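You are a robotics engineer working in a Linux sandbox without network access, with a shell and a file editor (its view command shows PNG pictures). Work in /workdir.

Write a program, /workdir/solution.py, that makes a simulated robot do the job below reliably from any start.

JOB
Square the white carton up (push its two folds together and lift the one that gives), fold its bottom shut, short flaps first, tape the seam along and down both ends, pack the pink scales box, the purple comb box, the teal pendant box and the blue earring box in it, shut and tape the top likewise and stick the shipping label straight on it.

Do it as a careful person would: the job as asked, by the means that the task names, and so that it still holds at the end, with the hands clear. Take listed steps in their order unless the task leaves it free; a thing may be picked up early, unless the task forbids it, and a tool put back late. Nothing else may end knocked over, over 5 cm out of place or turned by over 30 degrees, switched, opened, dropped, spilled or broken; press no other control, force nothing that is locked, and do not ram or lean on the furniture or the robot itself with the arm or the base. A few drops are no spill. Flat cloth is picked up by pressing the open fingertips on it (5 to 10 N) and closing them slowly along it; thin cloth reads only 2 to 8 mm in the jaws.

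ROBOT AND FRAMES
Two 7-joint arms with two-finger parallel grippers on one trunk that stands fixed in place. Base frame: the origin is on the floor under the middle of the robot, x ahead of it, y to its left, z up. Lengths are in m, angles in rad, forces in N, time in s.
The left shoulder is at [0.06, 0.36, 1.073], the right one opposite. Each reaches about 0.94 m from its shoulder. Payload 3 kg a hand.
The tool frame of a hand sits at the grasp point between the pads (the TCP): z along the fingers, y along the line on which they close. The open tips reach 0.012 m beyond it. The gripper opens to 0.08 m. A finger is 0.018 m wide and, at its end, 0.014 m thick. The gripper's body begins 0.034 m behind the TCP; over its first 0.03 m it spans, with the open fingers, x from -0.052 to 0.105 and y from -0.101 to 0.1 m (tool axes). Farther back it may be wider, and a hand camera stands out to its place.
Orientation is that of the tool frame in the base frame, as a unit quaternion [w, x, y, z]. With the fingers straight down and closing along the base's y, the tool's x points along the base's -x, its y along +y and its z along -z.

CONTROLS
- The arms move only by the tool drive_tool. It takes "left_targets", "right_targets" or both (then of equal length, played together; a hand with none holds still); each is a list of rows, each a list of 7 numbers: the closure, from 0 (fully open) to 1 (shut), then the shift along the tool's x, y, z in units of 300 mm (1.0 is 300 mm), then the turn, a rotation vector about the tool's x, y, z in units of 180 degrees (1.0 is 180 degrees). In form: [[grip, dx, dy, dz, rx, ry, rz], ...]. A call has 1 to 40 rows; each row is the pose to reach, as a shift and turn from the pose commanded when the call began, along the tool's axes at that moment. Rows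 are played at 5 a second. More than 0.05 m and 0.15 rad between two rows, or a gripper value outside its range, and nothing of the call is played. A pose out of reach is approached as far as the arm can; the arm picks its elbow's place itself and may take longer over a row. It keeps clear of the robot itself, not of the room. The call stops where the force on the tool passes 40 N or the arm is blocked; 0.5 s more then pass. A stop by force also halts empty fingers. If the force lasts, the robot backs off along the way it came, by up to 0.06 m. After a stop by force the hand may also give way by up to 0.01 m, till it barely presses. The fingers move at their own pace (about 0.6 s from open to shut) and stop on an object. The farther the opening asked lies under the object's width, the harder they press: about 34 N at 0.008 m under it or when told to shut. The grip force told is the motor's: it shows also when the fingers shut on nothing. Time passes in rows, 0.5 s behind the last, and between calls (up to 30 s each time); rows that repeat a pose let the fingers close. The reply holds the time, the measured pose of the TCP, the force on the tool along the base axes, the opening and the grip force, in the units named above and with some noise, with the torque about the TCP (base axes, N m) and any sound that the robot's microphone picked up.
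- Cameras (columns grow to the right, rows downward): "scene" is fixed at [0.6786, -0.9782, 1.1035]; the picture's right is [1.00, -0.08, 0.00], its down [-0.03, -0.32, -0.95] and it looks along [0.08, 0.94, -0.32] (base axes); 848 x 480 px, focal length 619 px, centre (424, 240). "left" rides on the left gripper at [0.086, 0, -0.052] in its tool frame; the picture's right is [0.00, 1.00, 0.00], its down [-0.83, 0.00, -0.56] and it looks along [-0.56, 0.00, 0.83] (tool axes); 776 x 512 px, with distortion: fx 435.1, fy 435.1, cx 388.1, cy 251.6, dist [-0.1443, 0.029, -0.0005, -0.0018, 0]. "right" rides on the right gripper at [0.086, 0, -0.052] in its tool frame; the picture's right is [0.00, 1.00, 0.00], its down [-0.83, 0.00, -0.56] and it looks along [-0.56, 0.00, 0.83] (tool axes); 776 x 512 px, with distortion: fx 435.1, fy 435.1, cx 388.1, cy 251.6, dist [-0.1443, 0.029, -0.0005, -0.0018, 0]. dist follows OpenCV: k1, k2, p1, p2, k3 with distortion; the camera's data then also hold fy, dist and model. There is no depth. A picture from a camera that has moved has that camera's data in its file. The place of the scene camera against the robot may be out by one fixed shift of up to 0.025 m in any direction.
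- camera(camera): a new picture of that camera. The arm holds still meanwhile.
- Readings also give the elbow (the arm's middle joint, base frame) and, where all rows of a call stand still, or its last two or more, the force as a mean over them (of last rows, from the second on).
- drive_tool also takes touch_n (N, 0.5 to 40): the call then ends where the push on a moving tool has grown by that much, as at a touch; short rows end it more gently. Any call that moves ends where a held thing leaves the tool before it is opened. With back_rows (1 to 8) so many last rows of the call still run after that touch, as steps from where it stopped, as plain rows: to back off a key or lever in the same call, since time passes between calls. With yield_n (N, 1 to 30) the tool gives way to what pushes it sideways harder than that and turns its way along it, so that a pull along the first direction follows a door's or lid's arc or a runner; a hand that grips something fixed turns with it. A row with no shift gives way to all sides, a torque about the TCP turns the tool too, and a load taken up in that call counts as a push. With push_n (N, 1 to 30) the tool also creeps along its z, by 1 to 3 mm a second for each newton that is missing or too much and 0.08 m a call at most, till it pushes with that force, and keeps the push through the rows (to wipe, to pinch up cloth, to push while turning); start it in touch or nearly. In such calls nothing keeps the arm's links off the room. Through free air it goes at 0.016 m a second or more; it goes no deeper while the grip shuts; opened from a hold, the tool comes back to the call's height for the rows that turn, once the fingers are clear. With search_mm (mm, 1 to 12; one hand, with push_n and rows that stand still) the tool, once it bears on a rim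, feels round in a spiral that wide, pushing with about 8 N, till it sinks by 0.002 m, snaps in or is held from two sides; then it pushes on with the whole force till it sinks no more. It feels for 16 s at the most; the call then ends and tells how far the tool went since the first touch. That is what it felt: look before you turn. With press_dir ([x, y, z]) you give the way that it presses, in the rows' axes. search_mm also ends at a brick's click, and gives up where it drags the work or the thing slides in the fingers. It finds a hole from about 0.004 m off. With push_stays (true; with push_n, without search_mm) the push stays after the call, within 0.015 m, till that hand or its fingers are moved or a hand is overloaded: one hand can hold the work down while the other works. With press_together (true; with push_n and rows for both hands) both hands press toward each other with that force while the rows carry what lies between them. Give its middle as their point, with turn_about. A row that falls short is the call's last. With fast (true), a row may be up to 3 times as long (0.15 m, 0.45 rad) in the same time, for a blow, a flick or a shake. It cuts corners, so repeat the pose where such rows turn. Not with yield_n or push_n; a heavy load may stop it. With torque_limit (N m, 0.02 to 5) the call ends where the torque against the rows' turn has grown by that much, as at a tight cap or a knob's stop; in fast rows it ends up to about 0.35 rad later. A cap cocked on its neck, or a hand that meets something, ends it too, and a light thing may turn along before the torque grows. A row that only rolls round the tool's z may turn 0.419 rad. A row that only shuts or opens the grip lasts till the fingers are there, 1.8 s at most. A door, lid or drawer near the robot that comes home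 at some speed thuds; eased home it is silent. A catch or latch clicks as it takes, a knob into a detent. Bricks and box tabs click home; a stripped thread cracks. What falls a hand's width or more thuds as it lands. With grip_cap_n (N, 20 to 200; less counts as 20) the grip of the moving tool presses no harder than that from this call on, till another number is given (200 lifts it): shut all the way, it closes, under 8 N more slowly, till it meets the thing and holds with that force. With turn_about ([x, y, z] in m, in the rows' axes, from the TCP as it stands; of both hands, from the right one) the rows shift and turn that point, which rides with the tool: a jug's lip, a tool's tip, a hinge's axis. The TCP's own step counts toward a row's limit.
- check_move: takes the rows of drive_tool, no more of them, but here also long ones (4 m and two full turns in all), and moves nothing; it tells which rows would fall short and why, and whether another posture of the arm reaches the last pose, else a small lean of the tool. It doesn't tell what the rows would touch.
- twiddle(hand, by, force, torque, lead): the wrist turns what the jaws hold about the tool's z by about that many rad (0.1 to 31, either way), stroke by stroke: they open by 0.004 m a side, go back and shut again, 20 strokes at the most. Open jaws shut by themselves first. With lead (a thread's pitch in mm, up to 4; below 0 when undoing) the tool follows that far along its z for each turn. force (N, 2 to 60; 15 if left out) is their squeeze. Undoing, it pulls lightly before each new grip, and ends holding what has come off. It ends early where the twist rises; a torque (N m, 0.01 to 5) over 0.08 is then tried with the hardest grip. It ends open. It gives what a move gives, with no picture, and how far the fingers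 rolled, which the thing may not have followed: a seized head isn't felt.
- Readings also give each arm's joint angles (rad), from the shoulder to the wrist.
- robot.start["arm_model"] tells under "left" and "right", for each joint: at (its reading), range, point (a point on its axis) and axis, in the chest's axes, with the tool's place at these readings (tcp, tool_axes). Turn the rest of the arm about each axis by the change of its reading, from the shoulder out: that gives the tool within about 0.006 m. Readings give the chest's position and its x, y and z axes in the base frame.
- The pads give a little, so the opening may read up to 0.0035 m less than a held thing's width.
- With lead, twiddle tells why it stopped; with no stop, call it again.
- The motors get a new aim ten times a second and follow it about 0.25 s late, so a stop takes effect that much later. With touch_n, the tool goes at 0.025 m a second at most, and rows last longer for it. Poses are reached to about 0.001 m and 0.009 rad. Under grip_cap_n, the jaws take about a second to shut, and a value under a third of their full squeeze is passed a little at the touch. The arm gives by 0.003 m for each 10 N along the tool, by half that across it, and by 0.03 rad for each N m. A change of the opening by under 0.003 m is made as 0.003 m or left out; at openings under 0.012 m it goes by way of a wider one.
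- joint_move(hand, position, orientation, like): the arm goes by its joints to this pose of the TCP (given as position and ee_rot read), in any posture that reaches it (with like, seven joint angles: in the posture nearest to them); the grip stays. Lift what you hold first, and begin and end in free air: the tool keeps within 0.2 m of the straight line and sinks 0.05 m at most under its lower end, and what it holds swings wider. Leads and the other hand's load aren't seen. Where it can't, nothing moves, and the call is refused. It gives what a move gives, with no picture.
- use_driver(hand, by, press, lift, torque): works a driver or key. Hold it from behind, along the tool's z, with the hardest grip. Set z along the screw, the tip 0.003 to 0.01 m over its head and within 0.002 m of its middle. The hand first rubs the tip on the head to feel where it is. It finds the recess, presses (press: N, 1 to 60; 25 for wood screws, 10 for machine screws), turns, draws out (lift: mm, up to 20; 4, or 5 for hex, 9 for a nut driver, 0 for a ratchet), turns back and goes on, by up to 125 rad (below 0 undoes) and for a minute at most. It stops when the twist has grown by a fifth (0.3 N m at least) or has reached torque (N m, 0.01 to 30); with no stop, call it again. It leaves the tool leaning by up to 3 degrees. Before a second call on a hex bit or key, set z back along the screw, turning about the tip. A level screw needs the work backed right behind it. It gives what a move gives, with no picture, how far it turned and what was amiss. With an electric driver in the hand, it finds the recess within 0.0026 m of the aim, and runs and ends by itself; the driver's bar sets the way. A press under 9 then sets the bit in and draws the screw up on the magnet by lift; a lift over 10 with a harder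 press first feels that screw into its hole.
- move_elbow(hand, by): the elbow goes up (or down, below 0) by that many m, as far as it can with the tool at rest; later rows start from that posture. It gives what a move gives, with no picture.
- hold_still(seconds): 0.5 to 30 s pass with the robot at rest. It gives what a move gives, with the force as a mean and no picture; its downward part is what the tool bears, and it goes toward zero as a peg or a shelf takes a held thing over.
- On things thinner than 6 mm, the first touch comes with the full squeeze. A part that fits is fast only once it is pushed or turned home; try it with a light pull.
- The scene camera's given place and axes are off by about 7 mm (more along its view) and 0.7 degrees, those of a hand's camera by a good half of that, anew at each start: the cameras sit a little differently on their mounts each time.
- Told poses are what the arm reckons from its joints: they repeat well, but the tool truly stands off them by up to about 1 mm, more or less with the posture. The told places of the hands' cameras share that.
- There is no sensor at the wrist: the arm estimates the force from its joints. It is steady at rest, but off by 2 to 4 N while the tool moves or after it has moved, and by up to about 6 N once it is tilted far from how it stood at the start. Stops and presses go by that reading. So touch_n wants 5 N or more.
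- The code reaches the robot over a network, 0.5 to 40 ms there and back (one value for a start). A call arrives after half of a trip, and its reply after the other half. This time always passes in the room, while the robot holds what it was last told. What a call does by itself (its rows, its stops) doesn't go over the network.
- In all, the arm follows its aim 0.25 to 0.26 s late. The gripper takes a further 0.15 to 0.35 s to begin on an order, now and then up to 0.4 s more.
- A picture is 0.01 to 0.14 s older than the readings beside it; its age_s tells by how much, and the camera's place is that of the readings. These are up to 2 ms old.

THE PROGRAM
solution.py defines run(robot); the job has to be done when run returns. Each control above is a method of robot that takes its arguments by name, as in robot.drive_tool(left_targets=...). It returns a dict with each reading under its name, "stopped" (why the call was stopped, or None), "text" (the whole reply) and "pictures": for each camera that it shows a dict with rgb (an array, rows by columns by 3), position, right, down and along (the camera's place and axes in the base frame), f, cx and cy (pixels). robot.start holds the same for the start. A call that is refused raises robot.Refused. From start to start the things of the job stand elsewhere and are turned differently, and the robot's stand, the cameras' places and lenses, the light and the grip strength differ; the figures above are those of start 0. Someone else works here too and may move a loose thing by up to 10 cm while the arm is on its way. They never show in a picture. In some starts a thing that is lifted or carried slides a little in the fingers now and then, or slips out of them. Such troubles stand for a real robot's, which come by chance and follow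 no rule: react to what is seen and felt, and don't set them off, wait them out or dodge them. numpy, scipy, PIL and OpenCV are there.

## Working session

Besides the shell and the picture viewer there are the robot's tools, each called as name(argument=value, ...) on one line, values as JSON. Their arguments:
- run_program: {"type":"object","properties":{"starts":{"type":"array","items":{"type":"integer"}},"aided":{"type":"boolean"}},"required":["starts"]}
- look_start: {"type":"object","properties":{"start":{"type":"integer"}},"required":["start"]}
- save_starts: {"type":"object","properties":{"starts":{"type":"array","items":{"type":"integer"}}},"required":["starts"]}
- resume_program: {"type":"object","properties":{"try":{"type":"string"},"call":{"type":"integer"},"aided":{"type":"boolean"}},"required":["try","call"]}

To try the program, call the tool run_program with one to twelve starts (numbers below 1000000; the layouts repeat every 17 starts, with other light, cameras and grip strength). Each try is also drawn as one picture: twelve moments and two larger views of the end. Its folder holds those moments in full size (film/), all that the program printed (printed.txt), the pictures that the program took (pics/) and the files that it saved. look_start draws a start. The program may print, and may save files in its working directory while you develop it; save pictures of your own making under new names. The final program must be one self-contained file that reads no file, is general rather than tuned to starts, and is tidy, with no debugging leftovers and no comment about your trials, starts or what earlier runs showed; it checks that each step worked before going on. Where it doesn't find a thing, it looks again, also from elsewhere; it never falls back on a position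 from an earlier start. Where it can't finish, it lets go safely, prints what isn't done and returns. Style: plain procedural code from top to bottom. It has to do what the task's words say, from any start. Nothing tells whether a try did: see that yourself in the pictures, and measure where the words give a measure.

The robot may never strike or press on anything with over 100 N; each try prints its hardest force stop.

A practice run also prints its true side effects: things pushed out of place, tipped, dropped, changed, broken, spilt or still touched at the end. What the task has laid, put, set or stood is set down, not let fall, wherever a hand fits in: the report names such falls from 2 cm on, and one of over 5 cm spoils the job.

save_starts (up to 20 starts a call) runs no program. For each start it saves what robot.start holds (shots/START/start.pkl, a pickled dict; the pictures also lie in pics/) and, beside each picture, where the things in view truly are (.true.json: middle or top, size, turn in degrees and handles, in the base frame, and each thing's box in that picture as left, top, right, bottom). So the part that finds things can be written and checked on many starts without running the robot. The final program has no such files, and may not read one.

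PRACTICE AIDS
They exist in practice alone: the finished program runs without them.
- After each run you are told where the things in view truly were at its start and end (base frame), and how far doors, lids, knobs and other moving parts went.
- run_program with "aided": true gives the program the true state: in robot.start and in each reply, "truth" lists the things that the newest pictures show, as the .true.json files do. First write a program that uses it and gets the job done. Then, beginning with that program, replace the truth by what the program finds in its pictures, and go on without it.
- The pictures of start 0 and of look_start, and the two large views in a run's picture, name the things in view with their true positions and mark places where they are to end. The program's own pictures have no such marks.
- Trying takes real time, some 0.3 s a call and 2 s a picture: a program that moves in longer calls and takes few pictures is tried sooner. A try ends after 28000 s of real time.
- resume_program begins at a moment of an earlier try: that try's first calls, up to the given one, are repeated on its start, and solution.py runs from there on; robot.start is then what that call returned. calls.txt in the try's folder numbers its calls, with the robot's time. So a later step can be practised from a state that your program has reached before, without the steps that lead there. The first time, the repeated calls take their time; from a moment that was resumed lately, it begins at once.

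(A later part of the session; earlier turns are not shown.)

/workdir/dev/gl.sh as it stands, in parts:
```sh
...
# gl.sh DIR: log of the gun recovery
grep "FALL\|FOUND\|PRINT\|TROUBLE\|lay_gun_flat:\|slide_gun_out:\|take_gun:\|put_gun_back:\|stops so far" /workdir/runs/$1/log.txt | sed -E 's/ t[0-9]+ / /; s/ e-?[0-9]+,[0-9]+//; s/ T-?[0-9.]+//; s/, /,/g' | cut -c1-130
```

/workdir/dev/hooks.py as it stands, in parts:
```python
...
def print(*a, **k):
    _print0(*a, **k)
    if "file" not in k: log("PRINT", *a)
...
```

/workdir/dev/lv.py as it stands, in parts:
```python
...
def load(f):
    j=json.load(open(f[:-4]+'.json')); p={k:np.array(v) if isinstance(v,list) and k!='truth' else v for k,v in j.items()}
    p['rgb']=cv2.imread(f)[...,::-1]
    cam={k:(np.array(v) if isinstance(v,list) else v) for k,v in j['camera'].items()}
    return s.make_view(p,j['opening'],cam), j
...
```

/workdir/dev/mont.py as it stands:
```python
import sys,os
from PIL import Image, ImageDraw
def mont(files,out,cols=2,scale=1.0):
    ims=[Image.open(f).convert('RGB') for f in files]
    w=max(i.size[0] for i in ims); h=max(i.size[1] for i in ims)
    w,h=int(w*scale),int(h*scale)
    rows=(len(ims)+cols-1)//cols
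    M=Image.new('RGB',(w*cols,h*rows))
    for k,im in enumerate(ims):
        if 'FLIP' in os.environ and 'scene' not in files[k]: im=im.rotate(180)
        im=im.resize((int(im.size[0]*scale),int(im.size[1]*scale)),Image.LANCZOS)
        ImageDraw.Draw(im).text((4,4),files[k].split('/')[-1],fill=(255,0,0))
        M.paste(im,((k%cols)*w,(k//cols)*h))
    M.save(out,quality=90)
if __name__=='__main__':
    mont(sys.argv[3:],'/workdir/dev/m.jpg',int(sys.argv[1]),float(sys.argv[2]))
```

run_program(starts=[62,63,64,65,66,67])

```text
start 62: the program ran to its end; ended at 1036 s after 474 calls; force stops 0; side effects: none; picture: runs/101_start62/film.png
truly, at the start (base frame, m): white carton middle [0.712, -0.223, 0.742], turned -78.0 degrees; pink scales box middle [0.608, 0.025, 0.756], turned 180.0 degrees; white carton inside top [0.668, -0.232, 0.828], turned -78.0 degrees; purple comb box middle [0.762, 0.019, 0.752], turned 102.0 degrees; teal pendant box middle [0.609, 0.192, 0.754], turned 171.0 degrees; blue earring box middle [0.723, 0.165, 0.755], turned 167.0 degrees; shipping label middle [0.875, 0.052, 0.815], turned -106.0 degrees; white carton front bottom flap middle [0.62, -0.242, 0.742], turned to 0.0 degrees (shut 90.0, open 0.0); white carton left bottom flap middle [0.616, -0.207, 0.749], turned to 0.0 degrees (shut 90.0, open 0.0); white carton back bottom flap middle [0.654, -0.408, 0.752], turned to 0.0 degrees (shut 90.0, open 0.0); white carton left wall middle [0.704, -0.189, 0.749], turned to 2.0 degrees (shut 90.0, open 0.0); white carton right bottom flap middle [0.665, -0.442, 0.745], turned to -0.0 degrees (shut 90.0, open 0.0); white carton back wall middle [0.746, -0.389, 0.752], turned to 178.0 degrees (shut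 90.0, open 0.0); white carton right wall middle [0.753, -0.424, 0.745], turned to 2.0 degrees (shut 90.0, open 0.0); white carton left top flap middle [0.793, -0.171, 0.749], turned to 0.0 degrees (shut 90.0, open 0.0); white carton front top flap middle [0.803, -0.204, 0.742], turned to 0.0 degrees (shut 90.0, open 0.0)
truly, at the end (base frame, m): white carton middle [0.641, -0.051, 0.792], turned 1.0 degrees; shipping label middle [0.645, -0.095, 0.846], turned -90.0 degrees; teal tape gun middle [0.725, -0.616, 0.769], turned -12.0 degrees; white carton back top flap middle [0.64, -0.182, 0.844], turned to 88.9 degrees (shut 90.0, open 0.0); white carton back wall middle [0.641, -0.225, 0.792], turned to 89.0 degrees (shut 90.0, open 0.0); white carton front top flap middle [0.642, -0.094, 0.844], turned to 88.9 degrees (shut 90.0, open 0.0); white carton left top flap middle [0.562, -0.14, 0.838], turned to 92.0 degrees (shut 90.0, open 0.0); white carton right top flap middle [0.72, -0.136, 0.837], turned to 92.6 degrees (shut 90.0, open 0.0); white carton left wall middle [0.519, -0.14, 0.792], turned to 91.0 degrees (shut 90.0, open 0.0)
truly, parts that move: white carton front bottom flap turns from 90 (shut) to 0 (open) degrees: 0 at the start, 0 to 90.4 on the way, 90 at the end; white carton left bottom flap turns from 90 (shut) to 0 (open) degrees: 0 at the start, 0 to 158.7 on the way, 89.7 at the end; white carton back bottom flap turns from 90 (shut) to 0 (open) degrees: 0 at the start, 0 to 90.4 on the way, 90 at the end; white carton left wall turns from 90 (shut) to 0 (open) degrees: 2 at the start, 2 to 135 on the way, 91 at the end; white carton right bottom flap turns from 90 (shut) to 0 (open) degrees: -0 at the start, -0 to 157.8 on the way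, 89.7 at the end; white carton back wall turns from 90 (shut) to 0 (open) degrees: 178 at the start, 45 to 178 on the way, 89 at the end; white carton right wall turns from 90 (shut) to 0 (open) degrees: 2 at the start, 2 to 135 on the way, 91 at the end; white carton left top flap turns from 90 (shut) to 0 (open) degrees: 0 at the start, 0 to 158.2 on the way, 92 at the end
The carton is packed, taped and labelled.

start 63: the program ran to its end; ended at 1237 s after 576 calls; force stops 0; side effects: none; picture: runs/101_start63/film.png
truly, at the start (base frame, m): white carton middle [0.69, -0.183, 0.742], turned -94.0 degrees; pink scales box middle [0.607, 0.029, 0.756], turned -99.0 degrees; white carton inside top [0.646, -0.18, 0.828], turned -94.0 degrees; purple comb box middle [0.71, 0.062, 0.752], turned -99.0 degrees; teal pendant box middle [0.794, 0.213, 0.754], turned -6.0 degrees; blue earring box middle [0.64, 0.204, 0.755], turned -99.0 degrees; shipping label middle [0.852, 0.05, 0.815], turned -98.0 degrees; white carton back bottom flap middle [0.584, -0.345, 0.752], turned to 0.0 degrees (shut 90.0, open 0.0); white carton front bottom flap middle [0.596, -0.176, 0.742], turned to 0.0 degrees (shut 90.0, open 0.0); white carton right bottom flap middle [0.585, -0.381, 0.745], turned to -0.0 degrees (shut 90.0, open 0.0); white carton left bottom flap middle [0.603, -0.141, 0.749], turned to 0.0 degrees (shut 90.0, open 0.0); white carton back wall middle [0.677, -0.352, 0.752], turned to 178.0 degrees (shut 90.0, open 0.0); white carton right wall middle [0.675, -0.388, 0.745], turned to 2.0 degrees (shut 90.0, open 0.0); white carton left wall middle [0.693, -0.148, 0.749], turned to 2.0 degrees (shut 90.0, open 0.0); white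 carton back top flap middle [0.771, -0.36, 0.752], turned to 0.0 degrees (shut 90.0, open 0.0); white carton front top flap middle [0.784, -0.19, 0.742], turned to 0.0 degrees (shut 90.0, open 0.0)
truly, at the end (base frame, m): white carton middle [0.641, -0.051, 0.792], turned 1.0 degrees; shipping label middle [0.653, -0.092, 0.845], turned -89.0 degrees; white carton back top flap middle [0.648, -0.181, 0.844], turned to 90.2 degrees (shut 90.0, open 0.0); white carton back wall middle [0.648, -0.224, 0.794], turned to 91.7 degrees (shut 90.0, open 0.0); white carton front top flap middle [0.642, -0.094, 0.843], turned to 90.3 degrees (shut 90.0, open 0.0); teal tape gun middle [0.798, -0.561, 0.769], turned -5.0 degrees; white carton left top flap middle [0.566, -0.137, 0.838], turned to 92.4 degrees (shut 90.0, open 0.0); white carton right top flap middle [0.723, -0.138, 0.839], turned to 91.6 degrees (shut 90.0, open 0.0); white carton left wall middle [0.523, -0.139, 0.793], turned to 88.3 degrees (shut 90.0, open 0.0)
truly, parts that move: white carton back bottom flap turns from 90 (shut) to 0 (open) degrees: 0 at the start, 0 to 89.5 on the way, 89.5 at the end; white carton front bottom flap turns from 90 (shut) to 0 (open) degrees: 0 at the start, 0 to 89.6 on the way, 89.5 at the end; white carton right bottom flap turns from 90 (shut) to 0 (open) degrees: -0 at the start, -0 to 156 on the way, 89.7 at the end; white carton left bottom flap turns from 90 (shut) to 0 (open) degrees: 0 at the start, 0 to 159 on the way, 89.7 at the end; white carton back wall turns from 90 (shut) to 0 (open) degrees: 178 at the start, 45 to 178 on the way, 91.7 at the end; white carton right wall turns from 90 (shut) to 0 (open) degrees: 2 at the start, 2 to 135 on the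 way, 88.3 at the end; white carton left wall turns from 90 (shut) to 0 (open) degrees: 2 at the start, 2 to 135 on the way, 88.3 at the end; white carton back top flap turns from 90 (shut) to 0 (open) degrees: 0 at the start, -0.2 to 90.3 on the way, 90.2 at the end
Laying the gun down, because the gun catches on the carton.
Laying the gun down, because the gun's roller does not meet the flaps.
Laying the gun down, because the gun catches on the carton.
The carton is packed, taped and labelled.

start 64: the program ran to its end; ended at 1049 s after 481 calls; force stops 0; side effects: none; picture: runs/101_start64/film.png
truly, at the start (base frame, m): white carton middle [0.725, -0.165, 0.742], turned -90.0 degrees; pink scales box middle [0.59, 0.014, 0.756], turned 118.0 degrees; white carton inside top [0.68, -0.165, 0.828], turned -90.0 degrees; purple comb box middle [0.746, 0.038, 0.752], turned 99.0 degrees; teal pendant box middle [0.628, 0.268, 0.754], turned -136.0 degrees; blue earring box middle [0.609, 0.157, 0.755], turned -46.0 degrees; shipping label middle [0.83, 0.07, 0.815], turned -90.0 degrees; white carton back bottom flap middle [0.631, -0.335, 0.752], turned to 0.0 degrees (shut 90.0, open 0.0); white carton front bottom flap middle [0.631, -0.165, 0.742], turned to 0.0 degrees (shut 90.0, open 0.0); white carton left bottom flap middle [0.635, -0.13, 0.749], turned to 0.0 degrees (shut 90.0, open 0.0); white carton right bottom flap middle [0.635, -0.37, 0.745], turned to -0.0 degrees (shut 90.0, open 0.0); white carton back wall middle [0.725, -0.335, 0.752], turned to 178.0 degrees (shut 90.0, open 0.0); white carton left wall middle [0.725, -0.13, 0.749], turned to 2.0 degrees (shut 90.0, open 0.0); white carton right wall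 middle [0.725, -0.37, 0.745], turned to 2.0 degrees (shut 90.0, open 0.0); white carton back top flap middle [0.819, -0.335, 0.752], turned to 0.0 degrees (shut 90.0, open 0.0); white carton front top flap middle [0.819, -0.165, 0.742], turned to 0.0 degrees (shut 90.0, open 0.0)
truly, at the end (base frame, m): white carton middle [0.644, -0.051, 0.792], turned 1.0 degrees; shipping label middle [0.647, -0.094, 0.845], turned -89.0 degrees; teal tape gun middle [0.736, -0.578, 0.769], turned 1.0 degrees; white carton back top flap middle [0.639, -0.181, 0.843], turned to 90.0 degrees (shut 90.0, open 0.0); white carton back wall middle [0.64, -0.224, 0.792], turned to 88.1 degrees (shut 90.0, open 0.0); white carton front top flap middle [0.644, -0.094, 0.843], turned to 90.2 degrees (shut 90.0, open 0.0); white carton left top flap middle [0.563, -0.14, 0.837], turned to 92.6 degrees (shut 90.0, open 0.0); label feeder middle [0.856, 0.07, 0.777], turned -90.0 degrees; white carton right top flap middle [0.72, -0.135, 0.836], turned to 93.6 degrees (shut 90.0, open 0.0); white carton left wall middle [0.52, -0.139, 0.792], turned to 91.9 degrees (shut 90.0, open 0.0)
truly, parts that move: white carton back bottom flap turns from 90 (shut) to 0 (open) degrees: 0 at the start, 0 to 90.1 on the way, 90 at the end; white carton front bottom flap turns from 90 (shut) to 0 (open) degrees: 0 at the start, 0 to 90.2 on the way, 90 at the end; white carton left bottom flap turns from 90 (shut) to 0 (open) degrees: 0 at the start, 0 to 158.9 on the way, 89.7 at the end; white carton right bottom flap turns from 90 (shut) to 0 (open) degrees: -0 at the start, -0 to 153.1 on the way, 89.7 at the end; white carton back wall turns from 90 (shut) to 0 (open) degrees: 178 at the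 start, 45 to 178 on the way, 88.1 at the end; white carton left wall turns from 90 (shut) to 0 (open) degrees: 2 at the start, 2 to 135 on the way, 91.9 at the end; white carton right wall turns from 90 (shut) to 0 (open) degrees: 2 at the start, 2 to 135 on the way, 91.9 at the end; white carton back top flap turns from 90 (shut) to 0 (open) degrees: 0 at the start, 0 to 90.1 on the way, 90 at the end
The carton is packed, taped and labelled.

start 65: the program ran to its end; ended at 1026 s after 468 calls; force stops 0; side effects: none; picture: runs/101_start65/film.png
truly, at the start (base frame, m): white carton middle [0.725, -0.165, 0.742], turned -90.0 degrees; pink scales box middle [0.593, 0.165, 0.756], turned -169.0 degrees; white carton inside top [0.68, -0.165, 0.828], turned -90.0 degrees; purple comb box middle [0.666, 0.041, 0.752], turned 9.0 degrees; teal pendant box middle [0.797, 0.194, 0.754], turned 30.0 degrees; blue earring box middle [0.71, 0.233, 0.755], turned 7.0 degrees; shipping label middle [0.83, 0.07, 0.815], turned -90.0 degrees; white carton back bottom flap middle [0.631, -0.335, 0.752], turned to 0.0 degrees (shut 90.0, open 0.0); white carton front bottom flap middle [0.631, -0.165, 0.742], turned to 0.0 degrees (shut 90.0, open 0.0); white carton back wall middle [0.725, -0.335, 0.752], turned to 178.0 degrees (shut 90.0, open 0.0); white carton right bottom flap middle [0.635, -0.37, 0.745], turned to -0.0 degrees (shut 90.0, open 0.0); white carton left bottom flap middle [0.635, -0.13, 0.749], turned to 0.0 degrees (shut 90.0, open 0.0); white carton right wall middle [0.725, -0.371, 0.745], turned to 2.0 degrees (shut 90.0, open 0.0); white carton left wall middle [0.725, -0.13, 0.749], turned to 2.0 degrees (shut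 90.0, open 0.0); white carton back top flap middle [0.819, -0.335, 0.752], turned to 0.0 degrees (shut 90.0, open 0.0); white carton front top flap middle [0.819, -0.165, 0.742], turned to 0.0 degrees (shut 90.0, open 0.0)
truly, at the end (base frame, m): white carton middle [0.643, -0.05, 0.792], turned 1.0 degrees; shipping label middle [0.643, -0.095, 0.846], turned -89.0 degrees; teal tape gun middle [0.739, -0.577, 0.769], turned 4.0 degrees; white carton back top flap middle [0.641, -0.181, 0.844], turned to 89.0 degrees (shut 90.0, open 0.0); white carton back wall middle [0.642, -0.224, 0.792], turned to 88.5 degrees (shut 90.0, open 0.0); white carton front top flap middle [0.644, -0.093, 0.844], turned to 88.9 degrees (shut 90.0, open 0.0); white carton left top flap middle [0.564, -0.14, 0.838], turned to 91.8 degrees (shut 90.0, open 0.0); label feeder middle [0.856, 0.07, 0.777], turned -90.0 degrees; white carton right top flap middle [0.721, -0.134, 0.837], turned to 92.3 degrees (shut 90.0, open 0.0); white carton left wall middle [0.521, -0.14, 0.792], turned to 91.5 degrees (shut 90.0, open 0.0)
truly, parts that move: white carton back bottom flap turns from 90 (shut) to 0 (open) degrees: 0 at the start, 0 to 90.2 on the way, 90 at the end; white carton front bottom flap turns from 90 (shut) to 0 (open) degrees: 0 at the start, 0 to 90.3 on the way, 90 at the end; white carton back wall turns from 90 (shut) to 0 (open) degrees: 178 at the start, 45 to 178 on the way, 88.5 at the end; white carton right bottom flap turns from 90 (shut) to 0 (open) degrees: -0 at the start, -0 to 154.2 on the way, 89.7 at the end; white carton left bottom flap turns from 90 (shut) to 0 (open) degrees: 0 at the start, 0 to 159.1 on the way, 89.7 at the end; white carton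 right wall turns from 90 (shut) to 0 (open) degrees: 2 at the start, 2 to 135 on the way, 91.5 at the end; white carton left wall turns from 90 (shut) to 0 (open) degrees: 2 at the start, 2 to 135 on the way, 91.5 at the end; white carton back top flap turns from 90 (shut) to 0 (open) degrees: 0 at the start, 0 to 89.1 on the way, 89 at the end
The carton is packed, taped and labelled.

start 66: the program ran to its end; ended at 1099 s after 503 calls; force stops 0; side effects: none; picture: runs/101_start66/film.png
truly, at the start (base frame, m): white carton middle [0.741, -0.165, 0.742], turned -83.0 degrees; pink scales box middle [0.603, 0.04, 0.756], turned -85.0 degrees; white carton inside top [0.697, -0.171, 0.828], turned -83.0 degrees; purple comb box middle [0.676, 0.067, 0.752], turned -91.0 degrees; teal pendant box middle [0.603, 0.249, 0.754], turned 89.0 degrees; blue earring box middle [0.698, 0.208, 0.755], turned 18.0 degrees; shipping label middle [0.845, 0.083, 0.815], turned -101.0 degrees; white carton back bottom flap middle [0.67, -0.345, 0.752], turned to 0.0 degrees (shut 90.0, open 0.0); white carton right bottom flap middle [0.678, -0.38, 0.745], turned to -0.0 degrees (shut 90.0, open 0.0); white carton back wall middle [0.763, -0.334, 0.752], turned to 178.0 degrees (shut 90.0, open 0.0); white carton front bottom flap middle [0.648, -0.177, 0.742], turned to 0.0 degrees (shut 90.0, open 0.0); white carton right wall middle [0.767, -0.369, 0.745], turned to 2.0 degrees (shut 90.0, open 0.0); white carton left bottom flap middle [0.648, -0.141, 0.749], turned to 0.0 degrees (shut 90.0, open 0.0); white carton left wall middle [0.737, -0.13, 0.749], turned to 2.0 degrees (shut 90.0, open 0.0); white carton back top flap middle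 [0.856, -0.322, 0.752], turned to 0.0 degrees (shut 90.0, open 0.0); teal tape gun middle [0.797, -0.518, 0.769], turned 5.0 degrees
truly, at the end (base frame, m): white carton middle [0.638, -0.053, 0.793], turned 1.0 degrees; shipping label middle [0.643, -0.1, 0.846], turned -89.0 degrees; white carton back top flap middle [0.64, -0.184, 0.844], turned to 89.7 degrees (shut 90.0, open 0.0); white carton back wall middle [0.641, -0.227, 0.792], turned to 89.6 degrees (shut 90.0, open 0.0); teal tape gun middle [0.8, -0.518, 0.769], turned 7.0 degrees; white carton front top flap middle [0.639, -0.097, 0.844], turned to 89.9 degrees (shut 90.0, open 0.0); white carton left top flap middle [0.561, -0.142, 0.838], turned to 91.9 degrees (shut 90.0, open 0.0); white carton right top flap middle [0.718, -0.138, 0.838], turned to 91.6 degrees (shut 90.0, open 0.0); label feeder middle [0.87, 0.078, 0.777], turned -101.0 degrees; white carton left wall middle [0.517, -0.143, 0.793], turned to 90.4 degrees (shut 90.0, open 0.0)
truly, parts that move: white carton back bottom flap turns from 90 (shut) to 0 (open) degrees: 0 at the start, 0 to 89.6 on the way, 89.6 at the end; white carton right bottom flap turns from 90 (shut) to 0 (open) degrees: -0 at the start, -0 to 155.3 on the way, 89.7 at the end; white carton back wall turns from 90 (shut) to 0 (open) degrees: 178 at the start, 45 to 178 on the way, 89.6 at the end; white carton front bottom flap turns from 90 (shut) to 0 (open) degrees: 0 at the start, 0 to 89.6 on the way, 89.6 at the end; white carton right wall turns from 90 (shut) to 0 (open) degrees: 2 at the start, 2 to 135 on the way, 90.4 at the end; white carton left bottom flap turns from 90 (shut) to 0 (open) degrees: 0 at the start, 0 to 157.8 on the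 way, 89.7 at the end; white carton left wall turns from 90 (shut) to 0 (open) degrees: 2 at the start, 2 to 135 on the way, 90.4 at the end; white carton back top flap turns from 90 (shut) to 0 (open) degrees: 0 at the start, 0 to 89.8 on the way, 89.7 at the end
The carton is packed, taped and labelled.

start 67: the program ran to its end; ended at 440 s after 172 calls; force stops 0; side effects: none; picture: runs/101_start67/film.png
truly, at the start (base frame, m): white carton middle [0.707, -0.13, 0.742], turned -75.0 degrees; pink scales box middle [0.647, 0.14, 0.756], turned -4.0 degrees; white carton inside top [0.664, -0.142, 0.828], turned -75.0 degrees; purple comb box middle [0.773, 0.142, 0.752], turned 174.0 degrees; teal pendant box middle [0.651, 0.248, 0.754], turned 67.0 degrees; blue earring box middle [0.745, 0.227, 0.755], turned -98.0 degrees; shipping label middle [0.907, 0.106, 0.815], turned -121.0 degrees; white carton front bottom flap middle [0.617, -0.155, 0.742], turned to 0.0 degrees (shut 90.0, open 0.0); white carton left bottom flap middle [0.611, -0.12, 0.749], turned to 0.0 degrees (shut 90.0, open 0.0); white carton back bottom flap middle [0.662, -0.319, 0.752], turned to 0.0 degrees (shut 90.0, open 0.0); white carton right bottom flap middle [0.675, -0.351, 0.745], turned to -0.0 degrees (shut 90.0, open 0.0); white carton left wall middle [0.698, -0.096, 0.749], turned to 2.0 degrees (shut 90.0, open 0.0); white carton back wall middle [0.752, -0.294, 0.752], turned to 178.0 degrees (shut 90.0, open 0.0); white carton right wall middle [0.762, -0.328, 0.745], turned to 2.0 degrees (shut 90.0, open 0.0); white carton left top flap middle [0.784, -0.072, 0.749], turned to 0.0 degrees (shut 90.0, open 0.0); white carton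 front top flap middle [0.798, -0.105, 0.742], turned to 0.0 degrees (shut 90.0, open 0.0)
truly, at the end (base frame, m): white carton middle [0.641, -0.051, 0.876], turned -178.0 degrees; pink scales box middle [0.647, 0.14, 0.756], turned -4.0 degrees; white carton inside top [0.644, -0.138, 0.921], turned -178.0 degrees; purple comb box middle [0.773, 0.142, 0.752], turned 174.0 degrees; teal pendant box middle [0.651, 0.248, 0.754], turned 67.0 degrees; blue earring box middle [0.745, 0.227, 0.755], turned -98.0 degrees; shipping label middle [0.907, 0.106, 0.815], turned -121.0 degrees; white carton back bottom flap middle [0.649, -0.191, 0.954], turned to 51.5 degrees (shut 90.0, open 0.0); white carton back wall middle [0.65, -0.225, 0.876], turned to 88.8 degrees (shut 90.0, open 0.0); white carton front bottom flap middle [0.642, -0.086, 0.954], turned to 52.3 degrees (shut 90.0, open 0.0); white carton right bottom flap middle [0.567, -0.14, 0.923], turned to 90.0 degrees (shut 90.0, open 0.0); white carton right wall middle [0.524, -0.142, 0.876], turned to 91.2 degrees (shut 90.0, open 0.0); white carton back top flap middle [0.65, -0.224, 0.783], turned to 0.5 degrees (shut 90.0, open 0.0); white carton left bottom flap middle [0.724, -0.137, 0.921], turned to 92.6 degrees (shut 90.0, open 0.0); white carton left wall middle [0.767, -0.135, 0.876], turned to 91.2 degrees (shut 90.0, open 0.0)
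truly, parts that move: white carton front bottom flap turns from 90 (shut) to 0 (open) degrees: 0 at the start, 0 to 88.5 on the way, 52.3 at the end; white carton left bottom flap turns from 90 (shut) to 0 (open) degrees: 0 at the start, 0 to 159.6 on the way, 92.6 at the end; white carton back bottom flap turns from 90 (shut) to 0 (open) degrees: 0 at the start, 0 to 89.7 on the way, 51.5 at the end; white carton right bottom flap turns from 90 (shut) to 0 (open) degrees: -0 at the start, -0 to 155 on the way, 90 at the end; white carton left wall turns from 90 (shut) to 0 (open) degrees: 2 at the start, 2 to 135 on the way, 91.2 at the end; white carton back wall turns from 90 (shut) to 0 (open) degrees: 178 at the start, 45 to 178 on the way, 88.8 at the end; white carton right wall turns from 90 (shut) to 0 (open) degrees: 2 at the start, 2 to 135 on the way, 91.2 at the end; white carton left top flap turns from 90 (shut) to 0 (open) degrees: 0 at the start, 0 to 1.1 on the way, 1.1 at the end
Laying the gun down, because a held thing slipped out of the fingers.
The tape gun is not free yet, because the hand cannot get at the tape gun.
The tape gun is not free yet, because the hand cannot get at the tape gun.
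The tape gun is not free yet, because the hand cannot get at the tape gun.
The tape gun is not free yet, because the hand cannot get at the tape gun.
The tape gun is not free yet, because the hand cannot get at the tape gun.
The tape gun is not free yet, because the hand cannot get at the tape gun.
The tape gun is left where it fell.
Stopped because the tape gun has fallen where the hand cannot take it. Not done: tape the bottom, turn the carton over, pack the boxes, fold the top shut, tape the top, stick the label on.
```

```bash
cd /workdir; ls runs/101_start67 runs/101_start67/pics | head -120; tail -40 runs/101_start67/calls.txt | cut -c1-220
```

```text
runs/101_start67:
calls.txt
film
film.png
pics
printed.txt
solution.py

runs/101_start67/pics:
000_left.json
000_left.png
000_right.json
000_right.png
000_scene.json
000_scene.png
002_left.json
002_left.png
003_right.json
003_right.png
005_left.json
005_left.png
006_right.json
006_right.png
021_left.json
021_left.png
022_right.json
022_right.png
028_left.json
028_left.png
029_right.json
029_right.png
066_left.json
066_left.png
067_right.json
067_right.png
069_left.json
069_left.png
070_right.json
070_right.png
086_left.json
086_left.png
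087_right.json
087_right.png
107_left.json
107_left.png
108_right.json
108_right.png
118_right.json
118_right.png
120_right.json
120_right.png
123_right.json
123_right.png
126_right.json
126_right.png
131_right.json
131_right.png
133_right.json
133_right.png
143_right.json
143_right.png
145_right.json
145_right.png
148_right.json
148_right.png
151_right.json
151_right.png
153_right.json
153_right.png
155_right.json
155_right.png
158_right.json
158_right.png
160_right.json
160_right.png
162_right.json
162_right.png
165_right.json
165_right.png
167_right.json
167_right.png
169_right.json
169_right.png
172_right.json
172_right.png
174_right.json
174_right.png
176_right.json
176_right.png
179_right.json
179_right.png
181_right.json
181_right.png
183_right.json
183_right.png
190_left.json
190_left.png
191_right.json
191_right.png
193_left.json
193_left.png
199_right.json
199_right.png
133 318.4 s camera
134 321.0 s drive_tool
135 321.0 s camera
136 323.2 s drive_tool
137 323.2 s camera
138 340.6 s drive_tool
139 340.6 s camera
140 343.2 s drive_tool
141 343.2 s camera
142 345.3 s drive_tool
143 345.3 s camera
144 363.0 s drive_tool
145 363.1 s camera
146 365.6 s drive_tool
147 365.6 s camera
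148 367.8 s drive_tool
149 367.8 s camera
150 384.3 s drive_tool
151 385.7 s drive_tool
152 386.4 s drive_tool
153 389.2 s joint_move
154 395.1 s drive_tool
155 395.1 s camera
156 395.2 s camera
157 402.7 s drive_tool
158 402.7 s camera
159 406.0 s drive_tool
160 414.6 s drive_tool
161 417.1 s drive_tool
162 418.0 s drive_tool
163 418.0 s camera
164 423.5 s drive_tool
165 424.2 s drive_tool
166 427.4 s drive_tool
167 430.9 s drive_tool
168 432.6 s drive_tool
169 433.9 s drive_tool
170 437.4 s drive_tool
171 438.7 s drive_tool
172 440.1 s drive_tool
```

View /workdir/runs/101_start67/film.png

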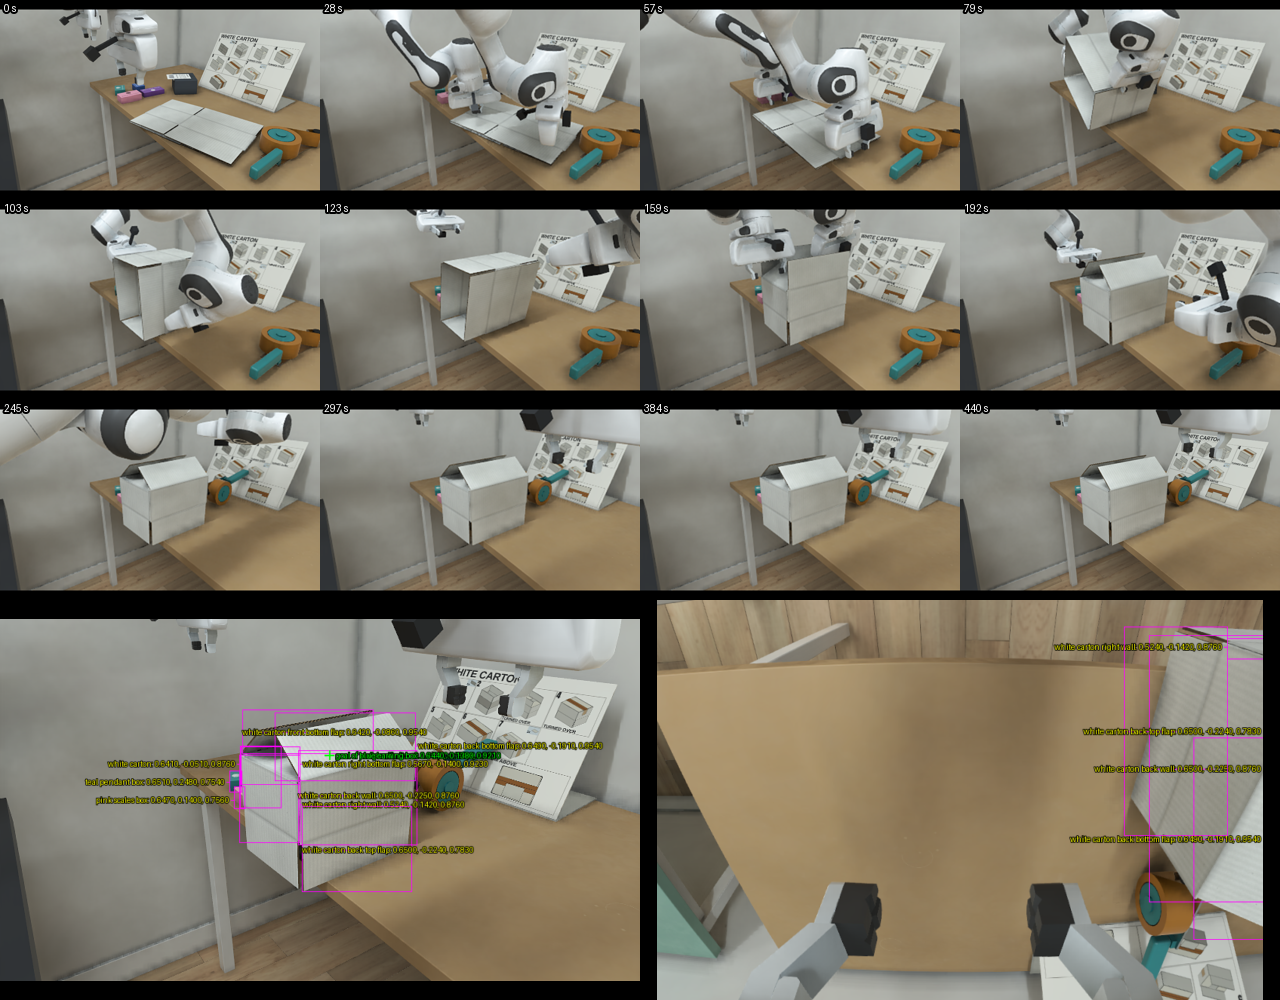

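View /workdir/runs/101_start63/film.png

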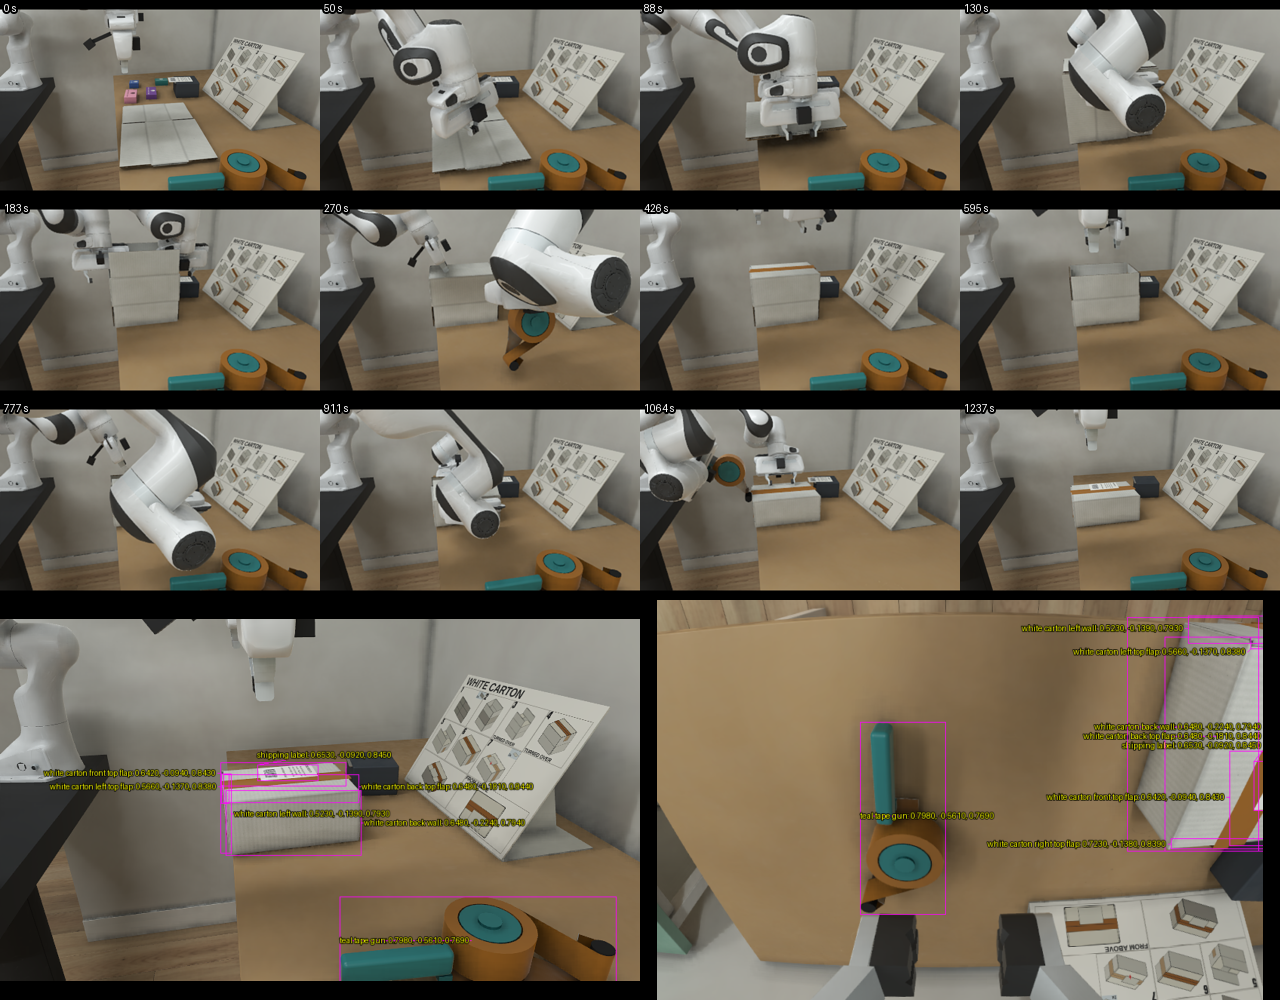

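```bash
cd /workdir && python3 dev/mont.py 3 0.55 runs/101_start67/pics/{126,131,133,143,145,148}_right.png && cp dev/m.jpg dev/a.jpg && sed -n 105,122p runs/101_start67/calls.txt; grep -h "right.*left the tool\|r\[.*left the tool" runs/0[6-9]*/log.txt runs/1*/log.txt | sed -E 's/ e-?[0-9]+,[0-9]+//; s/ T-?[0-9.]+//; s/, /,/g' | cut -c1-120 | sort -u -k3 | head -50; ls runs/101_start63/pics/*.png | xargs -n1 basename | tr '\n' ' '
```

```text
105 237.6 s drive_tool
106 237.6 s camera
107 239.7 s drive_tool
108 240.4 s drive_tool
109 241.6 s drive_tool
110 245.3 s drive_tool
111 246.2 s drive_tool
112 252.1 s drive_tool
113 253.8 s drive_tool
114 254.8 s drive_tool
115 254.8 s camera
116 257.3 s drive_tool
117 257.3 s camera
118 259.5 s drive_tool
119 259.5 s camera
120 275.6 s drive_tool
121 275.6 s camera
122 278.1 s drive_tool
311 t829 go:1507 r[738,-458,826] F[2,-1,0] w0.0 stopped in row 19 (right hand): the held thing left the tool; the comman
107 t237 lay_tape/roll:1062 r[842,-150,1064] F[1,1,0] w0.0 heard: thud stopped in row 7 (right hand): the held thing lef
566 t1181 return_gun/put_gun_back:1000 r[799,-472,798] F[-3,0,1] w0.0 stopped in row 18 (right hand): the held thing lef
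157 t335 return_gun/put_gun_back:983 r[725,-524,799] F[0,1,1] w0.0 stopped in row 13 (right hand): the held thing left t
155 t336 return_gun/put_gun_back:997 r[763,-503,800] F[-2,1,-1] w0.0 stopped in row 20 (right hand): the held thing left
130 t262 return_gun/withdraw_gun:1011 r[722,-427,946] F[1,0,0] w0.0 stopped in row 11 (right hand): the held thing left 
310 t658 return_gun/withdraw_gun:1025 r[412,-322,1051] F[0,1,2] w0.0 heard: thud,thud stopped in row 6 (right hand): the
579 t1215 return_gun/withdraw_gun:1025 r[826,-330,1110] F[-1,2,0] w0.0 heard: thud stopped in row 7 (right hand): the he
145 t311 return_gun/withdraw_gun:1026 r[722,-426,947] F[-2,-2,0] w0.0 stopped in row 10 (right hand): the held thing lef
148 t322 return_gun/withdraw_gun:1031 r[720,-426,898] F[0,-1,0] w0.0 stopped in row 17 (right hand): the held thing left
420 t888 return_gun/withdraw_gun:1041 r[715,-433,822] F[0,0,1] w0.0 stopped in row 25 (right hand): the held thing left 
288 t614 return_gun/withdraw_gun:1050 r[722,-427,940] F[0,0,-2] w0.0 stopped in row 12 (right hand): the held thing left
28 t269 roll:1341 r[818,-146,1117] F[1,1,-1] w0.0 heard: snap,thud stopped in row 5 (right hand): the held thing left th
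210 t445 tape_seam/bring_gun:1016 r[717,-430,839] F[0,-1,-1] w0.0 stopped in row 27 (right hand): the held thing left th
98 t217 tape_seam/bring_gun:1018 r[718,-429,855] F[0,-1,0] w0.0 stopped in row 28 (right hand): the held thing left the 
96 t217 tape_seam/bring_gun:1018 r[721,-425,916] F[-1,0,-1] w0.0 stopped in row 28 (right hand): the held thing left the
381 t795 tape_seam/bring_gun:1028 r[717,-430,834] F[-3,-1,1] w0.0 stopped in row 24 (right hand): the held thing left th
206 t446 tape_seam/bring_gun:1032 r[719,-428,862] F[-1,-2,-1] w0.0 stopped in row 26 (right hand): the held thing left t
263 t567 tape_seam/bring_gun:1032 r[811,-176,982] F[0,-1,-3] w0.0 stopped in row 15 (right hand): the held thing left th
568 t1210 tape_seam/bring_gun:1035 r[716,-433,823] F[-4,0,-3] w0.0 stopped in row 22 (right hand): the held thing left t
108 t241 tape_seam/bring_gun:1035 r[718,-428,871] F[0,2,-1] w0.0 stopped in row 26 (right hand): the held thing left the
180 t394 tape_seam/bring_gun:1035 r[718,-429,850] F[-1,-1,-2] w0.0 stopped in row 25 (right hand): the held thing left t
623 t1330 tape_seam/bring_gun:1035 r[723,-428,953] F[-2,0,-1] w0.0 stopped in row 38 (right hand): the held thing left t
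772 t1603 tape_seam/bring_gun:1035 r[724,-433,960] F[-1,0,-4] w0.0 stopped in row 5 (right hand): the held thing left th
98 t210 tape_seam/bring_gun:992 r[718,-429,845] F[0,-1,0] w0.0 stopped in row 27 (right hand): the held thing left the t
000_left.png 000_right.png 000_scene.png 002_left.png 003_right.png 005_left.png 006_right.png 020_left.png 021_right.png 034_left.png 035_right.png 041_left.png 042_right.png 077_left.png 078_right.png 094_left.png 095_right.png 115_left.png 116_right.png 131_left.png 132_right.png 141_right.png 143_right.png 145_right.png 148_right.png 153_right.png 155_right.png 208_right.png 210_right.png 213_right.png 224_left.png 225_right.png 228_left.png 235_right.png 241_left.png 242_right.png 257_left.png 258_right.png 272_left.png 273_right.png 278_left.png 281_left.png 288_left.png 291_left.png 297_left.png 300_left.png 312_left.png 315_left.png 319_left.png 325_left.png 328_left.png 341_left.png 343_left.png 346_left.png 359_left.png 361_left.png 365_left.png 378_left.png 382_left.png 383_right.png 400_left.png 401_right.png 411_right.png 413_right.png 415_right.png 418_right.png 422_right.png 425_right.png 455_right.png 458_right.png 460_right.png 471_left.png 472_right.png 486_left.png 487_right.png 489_left.png 494_right.png 504_right.png 506_right.png 509_right.png 512_right.png 516_right.png 518_right.png 566_right.png 568_right.png 570_right.png 581_left.png 582_right.png 586_left.png 591_right.png 596_left.png 597_right.png 600_left.png 602_left.png 611_left.png 632_left.png 
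```

View /workdir/dev/a.jpg

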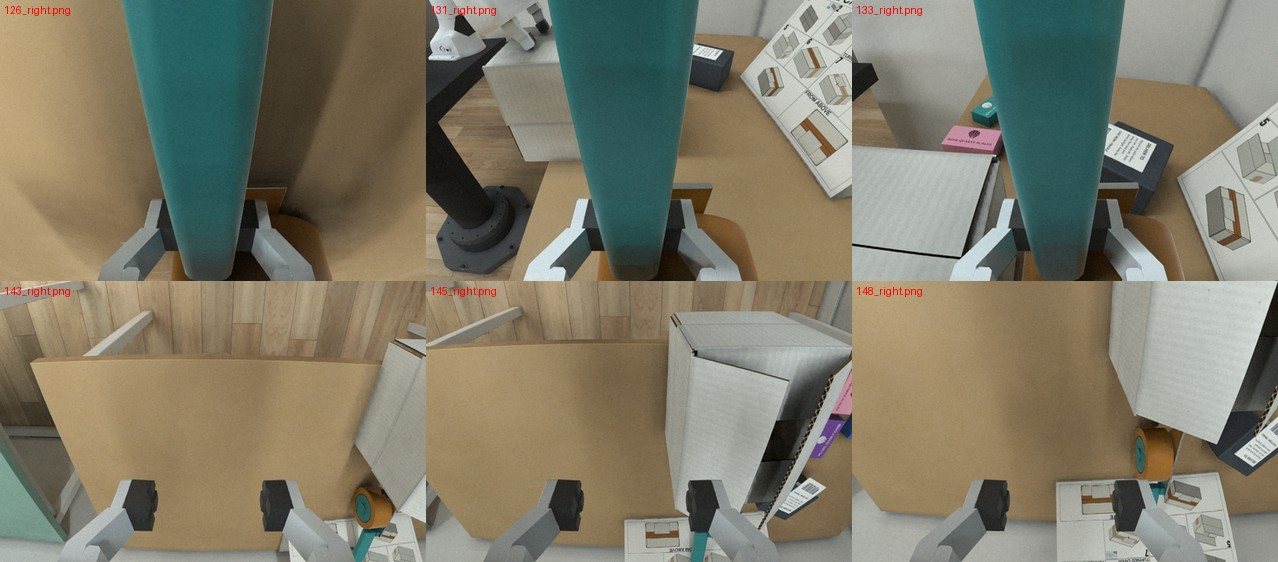

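```bash
cd /workdir && cat dev/hooks.py; python3 - <<'E'
import json,glob
for s in range(17):
    for f in glob.glob(f'shots/{s}/pics/*scene*.true.json')[:1]:
        d=json.load(open(f))
        L=d if isinstance(d,list) else d.get('things',d)
        for t in L:
            if 'leaflet' in t.get('name',''): print(s,t)
E
grep -h -A2 "r\[842,\s*-150\|r\[842, -150\|r\[811, -176\|r\[826, -330" runs/0[6-9]*/log.txt | cut -c1-250
```

```text
# ======================= development hooks =======================
import sys, json, pickle, glob, time, traceback
LOG = open("log.txt", "w"); CK = open("ck.pkl", "wb"); D = {"n": 0, "calls": 0, "T": {}, "last": {}}
NAMES = {"pink": "pink scales box", "purple": "purple comb box", "teal": "teal pendant box", "blue": "blue earring box", "gun": "teal tape gun", "label": "shipping label"}
def log(*a): print(*a, file=LOG, flush=True)
def where():
    f = sys._getframe(2); out = []
    while f and f.f_code.co_name != "run":
        if f.f_code.co_name not in ("ask", "drive", "move", "move_both", "<listcomp>", "<lambda>", "<dictcomp>", "<genexpr>", "_ask", "_see", "_look", "_wrapped"): out.append(f)
        f = f.f_back
    return "/".join(g.f_code.co_name for g in out[:2][::-1]) + ":%d" % (out[0].f_lineno if out else 0)
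def carton_text(T):
    c = T.get("white carton")
    return "" if not c else "C%s y%s t%s %s" % (c["centre"], c["yaw"], c["tilt"], " ".join("%s=%d" % ("".join(w[0].upper() if w == "back" else w[0] for w in k.split()[2:4]), round(t["now"])) for k, t in sorted(T.items()) if "now" in t and abs(t["now"]) > 1.5 and k.split()[2:4] not in (["back", "wall"], ["right", "wall"])))
def truth_changes():
    T = D["T"] = {t["name"]: t for t in latest.get("truth") or []}; out = []
    now = {"carton": carton_text(T), **{k: "%s%s y%s t%s" % (k, T[n]["centre"], T[n]["yaw"], T[n]["tilt"]) for k, n in NAMES.items() if n in T}}
    for k, s in now.items():
        if s and D["last"].get(k) != s: out.append(s); D["last"][k] = s
    return "; ".join(out).replace(", ", " ").replace(" 0.", " .").replace("[0.", "[.").replace("-0.", "-.")
_ask0, _see0, _look0 = ask, see, look
def _ask(control, **a):
    D["calls"] += 1
    try: _ask0(control, **a)
    except Trouble as e: log("REFUSED", where(), e); raise
    ch = truth_changes()
    if control != "camera":
        hs = [h for h in HANDS if h + "_targets" in a] or HANDS
        extra = [l[:140] for l in latest["text"].split("\n") if not l.startswith(("left_", "right_", "chest", "t:", "truth", "left joints", "right joints")) and l.strip()]
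        extra = ["TOUCH" if "as much as was asked" in l else l for l in extra]
        log("%d t%.0f %s" % (D["calls"], latest["t"], where()), *["%s%s F%s T%.2f w%.1f e%.0f,%.0f" % (h[0], np.round(np.array(latest[h + "_position"]) * 1000).astype(int).tolist(), np.round(force(h)).astype(int).tolist(), latest[h + "_wrist_torque"][1], width(h) * 1000, latest[h + "_elbow"][1] * 100, latest[h + "_elbow"][2] * 100) for h in hs], *extra)
    if ch: log("     =", ch)
def _see(name, views, radius=0.13):
    t0 = time.process_time(); ok = _see0(name, views, radius); T = things[name]; t = D["T"].get(NAMES.get(name)); err = ""
    if t: err = "err %s %.0f" % (np.round((T[:3, 3] - t["centre"]) * 1000).astype(int), (yaw_of(T) - t["yaw"] + 45) % 90 - 45)
    log("   see", name, ok, "%.2f" % D.get("fit", 0), T[:2, 3].round(4), "%.1f" % yaw_of(T), err, "%.1fs" % (time.process_time() - t0))
    return ok
_search0 = search
def search(*a):
    r = _search0(*a); D["fit"] = r[1]; return r
def snap(cam, tag=""):
    ask("camera", camera=cam); keep(cam, tag)
def keep(cam, tag):
    D["n"] += 1; p = latest["pictures"][cam]; nm = "v%03d_%s_%s" % (D["n"], cam, tag)
    cv2.imwrite(nm + ".png", p["rgb"][..., ::-1])
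    json.dump({**{k: np.asarray(v).tolist() for k, v in p.items() if k != "rgb"}, "truth": latest.get("truth"), "hands": {h: tool(h).tolist() for h in HANDS}, "opening": width(cam) if cam in HANDS else 0, "things": {k: v.tolist() for k, v in things.items()}, "camera": {k: np.asarray(v).tolist() for k, v in cameras.get(cam, {}).items()}}, open(nm + ".json", "w"))
    log("   pic", nm)
def _look(hand):
    v = _look0(hand); keep(hand, where().split("/")[-1].split(":")[0]); return v
_refine0 = refine
def refine(views, model, *a):
    r = _refine0(views, model, *a)
    if sys._getframe(1).f_code.co_name == "<genexpr>": log("   fit %.2f" % r[1], r[0][:2, 3].round(4), "%.1f" % yaw_of(r[0]))
    return r
_print0 = print
def print(*a, **k):
    _print0(*a, **k)
    if "file" not in k: log("PRINT", *a)
_lc0 = locate_carton
def locate_carton(*a):
    K = _lc0(*a); T = D["T"]; log("   carton seen", K[:2, 3].round(4), "%.1f" % yaw_of(K)); return K
_sh0 = see_handle
def see_handle():
    r = _sh0(); g = D["T"].get("teal tape gun"); log("   handle", (r[0][:3, 3] * 1000).round(), r[0][2, 0].round(3), "plate %.0f" % (r[1] * 1000), g and (apply(inv(tool("right")), g["centre"]) * 1000).round()); return r
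ask, see, look = _ask, _see, _look
STATE = ("aims", "jaws", "things", "cameras", "models", "solids")
def run(robot):
    latest.update(robot.start, robot=robot); first = 0; t0 = time.time()
    for hand in HANDS: aims[hand], jaws[hand] = tool(hand), 0.08
    if latest["t"] > 0:
        best = None
        for f in sorted(glob.glob("/workdir/runs/%s/ck.pkl" % globals().get("FROM", "*"))):
            with open(f, "rb") as fh:
                while True:
                    try: e = pickle.load(fh)
                    except Exception: break
                    if abs(e["t"] - latest["t"]) < 20 and np.abs(np.array(e["at"]) - [latest[h + "_position"] for h in HANDS]).max() < 0.002 and (best is None or abs(e["t"] - latest["t"]) <= abs(best["t"] - latest["t"])): best = e
        first = best["step"]; D["calls"] = best["calls"]
        for k in STATE:
            if k in best: globals()[k].update(best[k])
    for number, (name, step) in list(enumerate(STEPS))[first:LAST]:
        pickle.dump({"step": number, "t": latest["t"], "calls": D["calls"], "at": [latest[h + "_position"] for h in HANDS], **{k: globals()[k] for k in STATE}}, CK); CK.flush()
        log("#### STEP %d %s at call %d t%.0f real %.0f" % (number, name, D["calls"], latest["t"], time.time() - t0))
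        try:
            if number and SCENE: snap("scene", "step%d" % number)
            step()
        except Trouble as trouble:
            log("TROUBLE", trouble, [(f.name, f.lineno) for f in traceback.extract_tb(trouble.__traceback__)][1:]); log([latest[h + "_joint angles"] for h in HANDS], [latest[h + "_elbow"] for h in HANDS]); print("TROUBLE", name, trouble)
            snap("scene", "trouble"); snap("left", "trouble"); snap("right", "trouble"); return
    snap("scene", "end"); log("DONE real %.0f" % (time.time() - t0))
_ff0 = find_fallen_gun
def find_fallen_gun():
    G = _ff0(); g = D["T"].get("teal tape gun"); log("FOUND", G[:3, 3].round(3), "yaw %.0f pitch %.0f up %.0f" % (yaw_of(G), -np.degrees(np.arcsin(G[2, 0])), G[2, 2]), g and (g["centre"], g["yaw"])); return G
579 t1215 return_gun/withdraw_gun:1025 r[826, -330, 1110] F[-1, 2, 0] T0.29 w0.0 e-51,111 heard: thud stopped in row 7 (right hand): the held thing left the tool; the commanded pose is now the measured one
     = C[.641 -.057 .876] y-179.0 t90 Bb=88 fb=88 lb=92 lw=92 rb=90
PRINT The tape gun is not back yet, because a held thing slipped out of the fingers.
580 t1216 return_gun/grip:169 r[826, -330, 1110] F[-1, 2, 0] T0.28 w0.0 e-51,111
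581 t1217 return_gun/grip:169 r[826, -330, 1110] F[-1, 2, 0] T0.28 w50.2 e-51,111
582 t1218 tape_seam/return_gun:1119 r[826, -380, 1111] F[0, 3, 0] T0.26 w50.2 e-46,109
583 t1222 park/travel:198 l[580, 221, 1083] F[1, -1, 0] T0.08 w64.0 e36,139
--
263 t567 tape_seam/bring_gun:1032 r[811, -176, 982] F[0, -1, -3] T0.24 w0.0 e-41,117 stopped in row 15 (right hand): the held thing left the tool; the commanded pose is now the measured one
     = C[.623 -.043 .876] y-171.0 t90 Bb=90 fb=90 lw=92 rb=90; gun[.833 -.164 .769] y-92.0 t0
PRINT Laying the gun down, because a held thing slipped out of the fingers.
264 t568 return_gun/grip:169 r[811, -176, 982] F[0, -1, -3] T0.23 w0.0 e-41,117
265 t569 return_gun/grip:169 r[811, -176, 982] F[0, -1, -3] T0.24 w50.3 e-41,117
266 t570 tape_seam/return_gun:1140 r[812, -225, 987] F[0, 0, -4] T0.20 w50.3 e-43,117
267 t574 park/travel:198 l[581, 220, 1081] F[1, 1, 0] T0.09 w63.5 e35,139
--
107 t237 lay_tape/roll:1062 r[842, -150, 1064] F[1, 1, 0] T0.18 w0.0 e-37,118 heard: thud stopped in row 7 (right hand): the held thing left the tool; the commanded pose is now the measured one
     = C[.639 -.052 .876] y-179.0 t90 Bb=85 fb=85 lb=92 lw=92 rb=90; gun[.992 -.172 .817] y129.0 t90
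PRINT Laying the gun down, because a held thing slipped out of the fingers.
108 t238 return_gun/grip:169 r[842, -150, 1064] F[1, 1, 0] T0.19 w0.0 e-37,118
109 t239 return_gun/grip:169 r[842, -150, 1064] F[1, 1, 0] T0.26 w50.5 e-37,118
110 t240 tape_seam/return_gun:1144 r[842, -199, 1076] F[1, 2, 0] T0.21 w50.5 e-39,118
111 t244 park/travel:198 l[581, 220, 1082] F[0, -1, 0] T0.09 w64.0 e40,139
```

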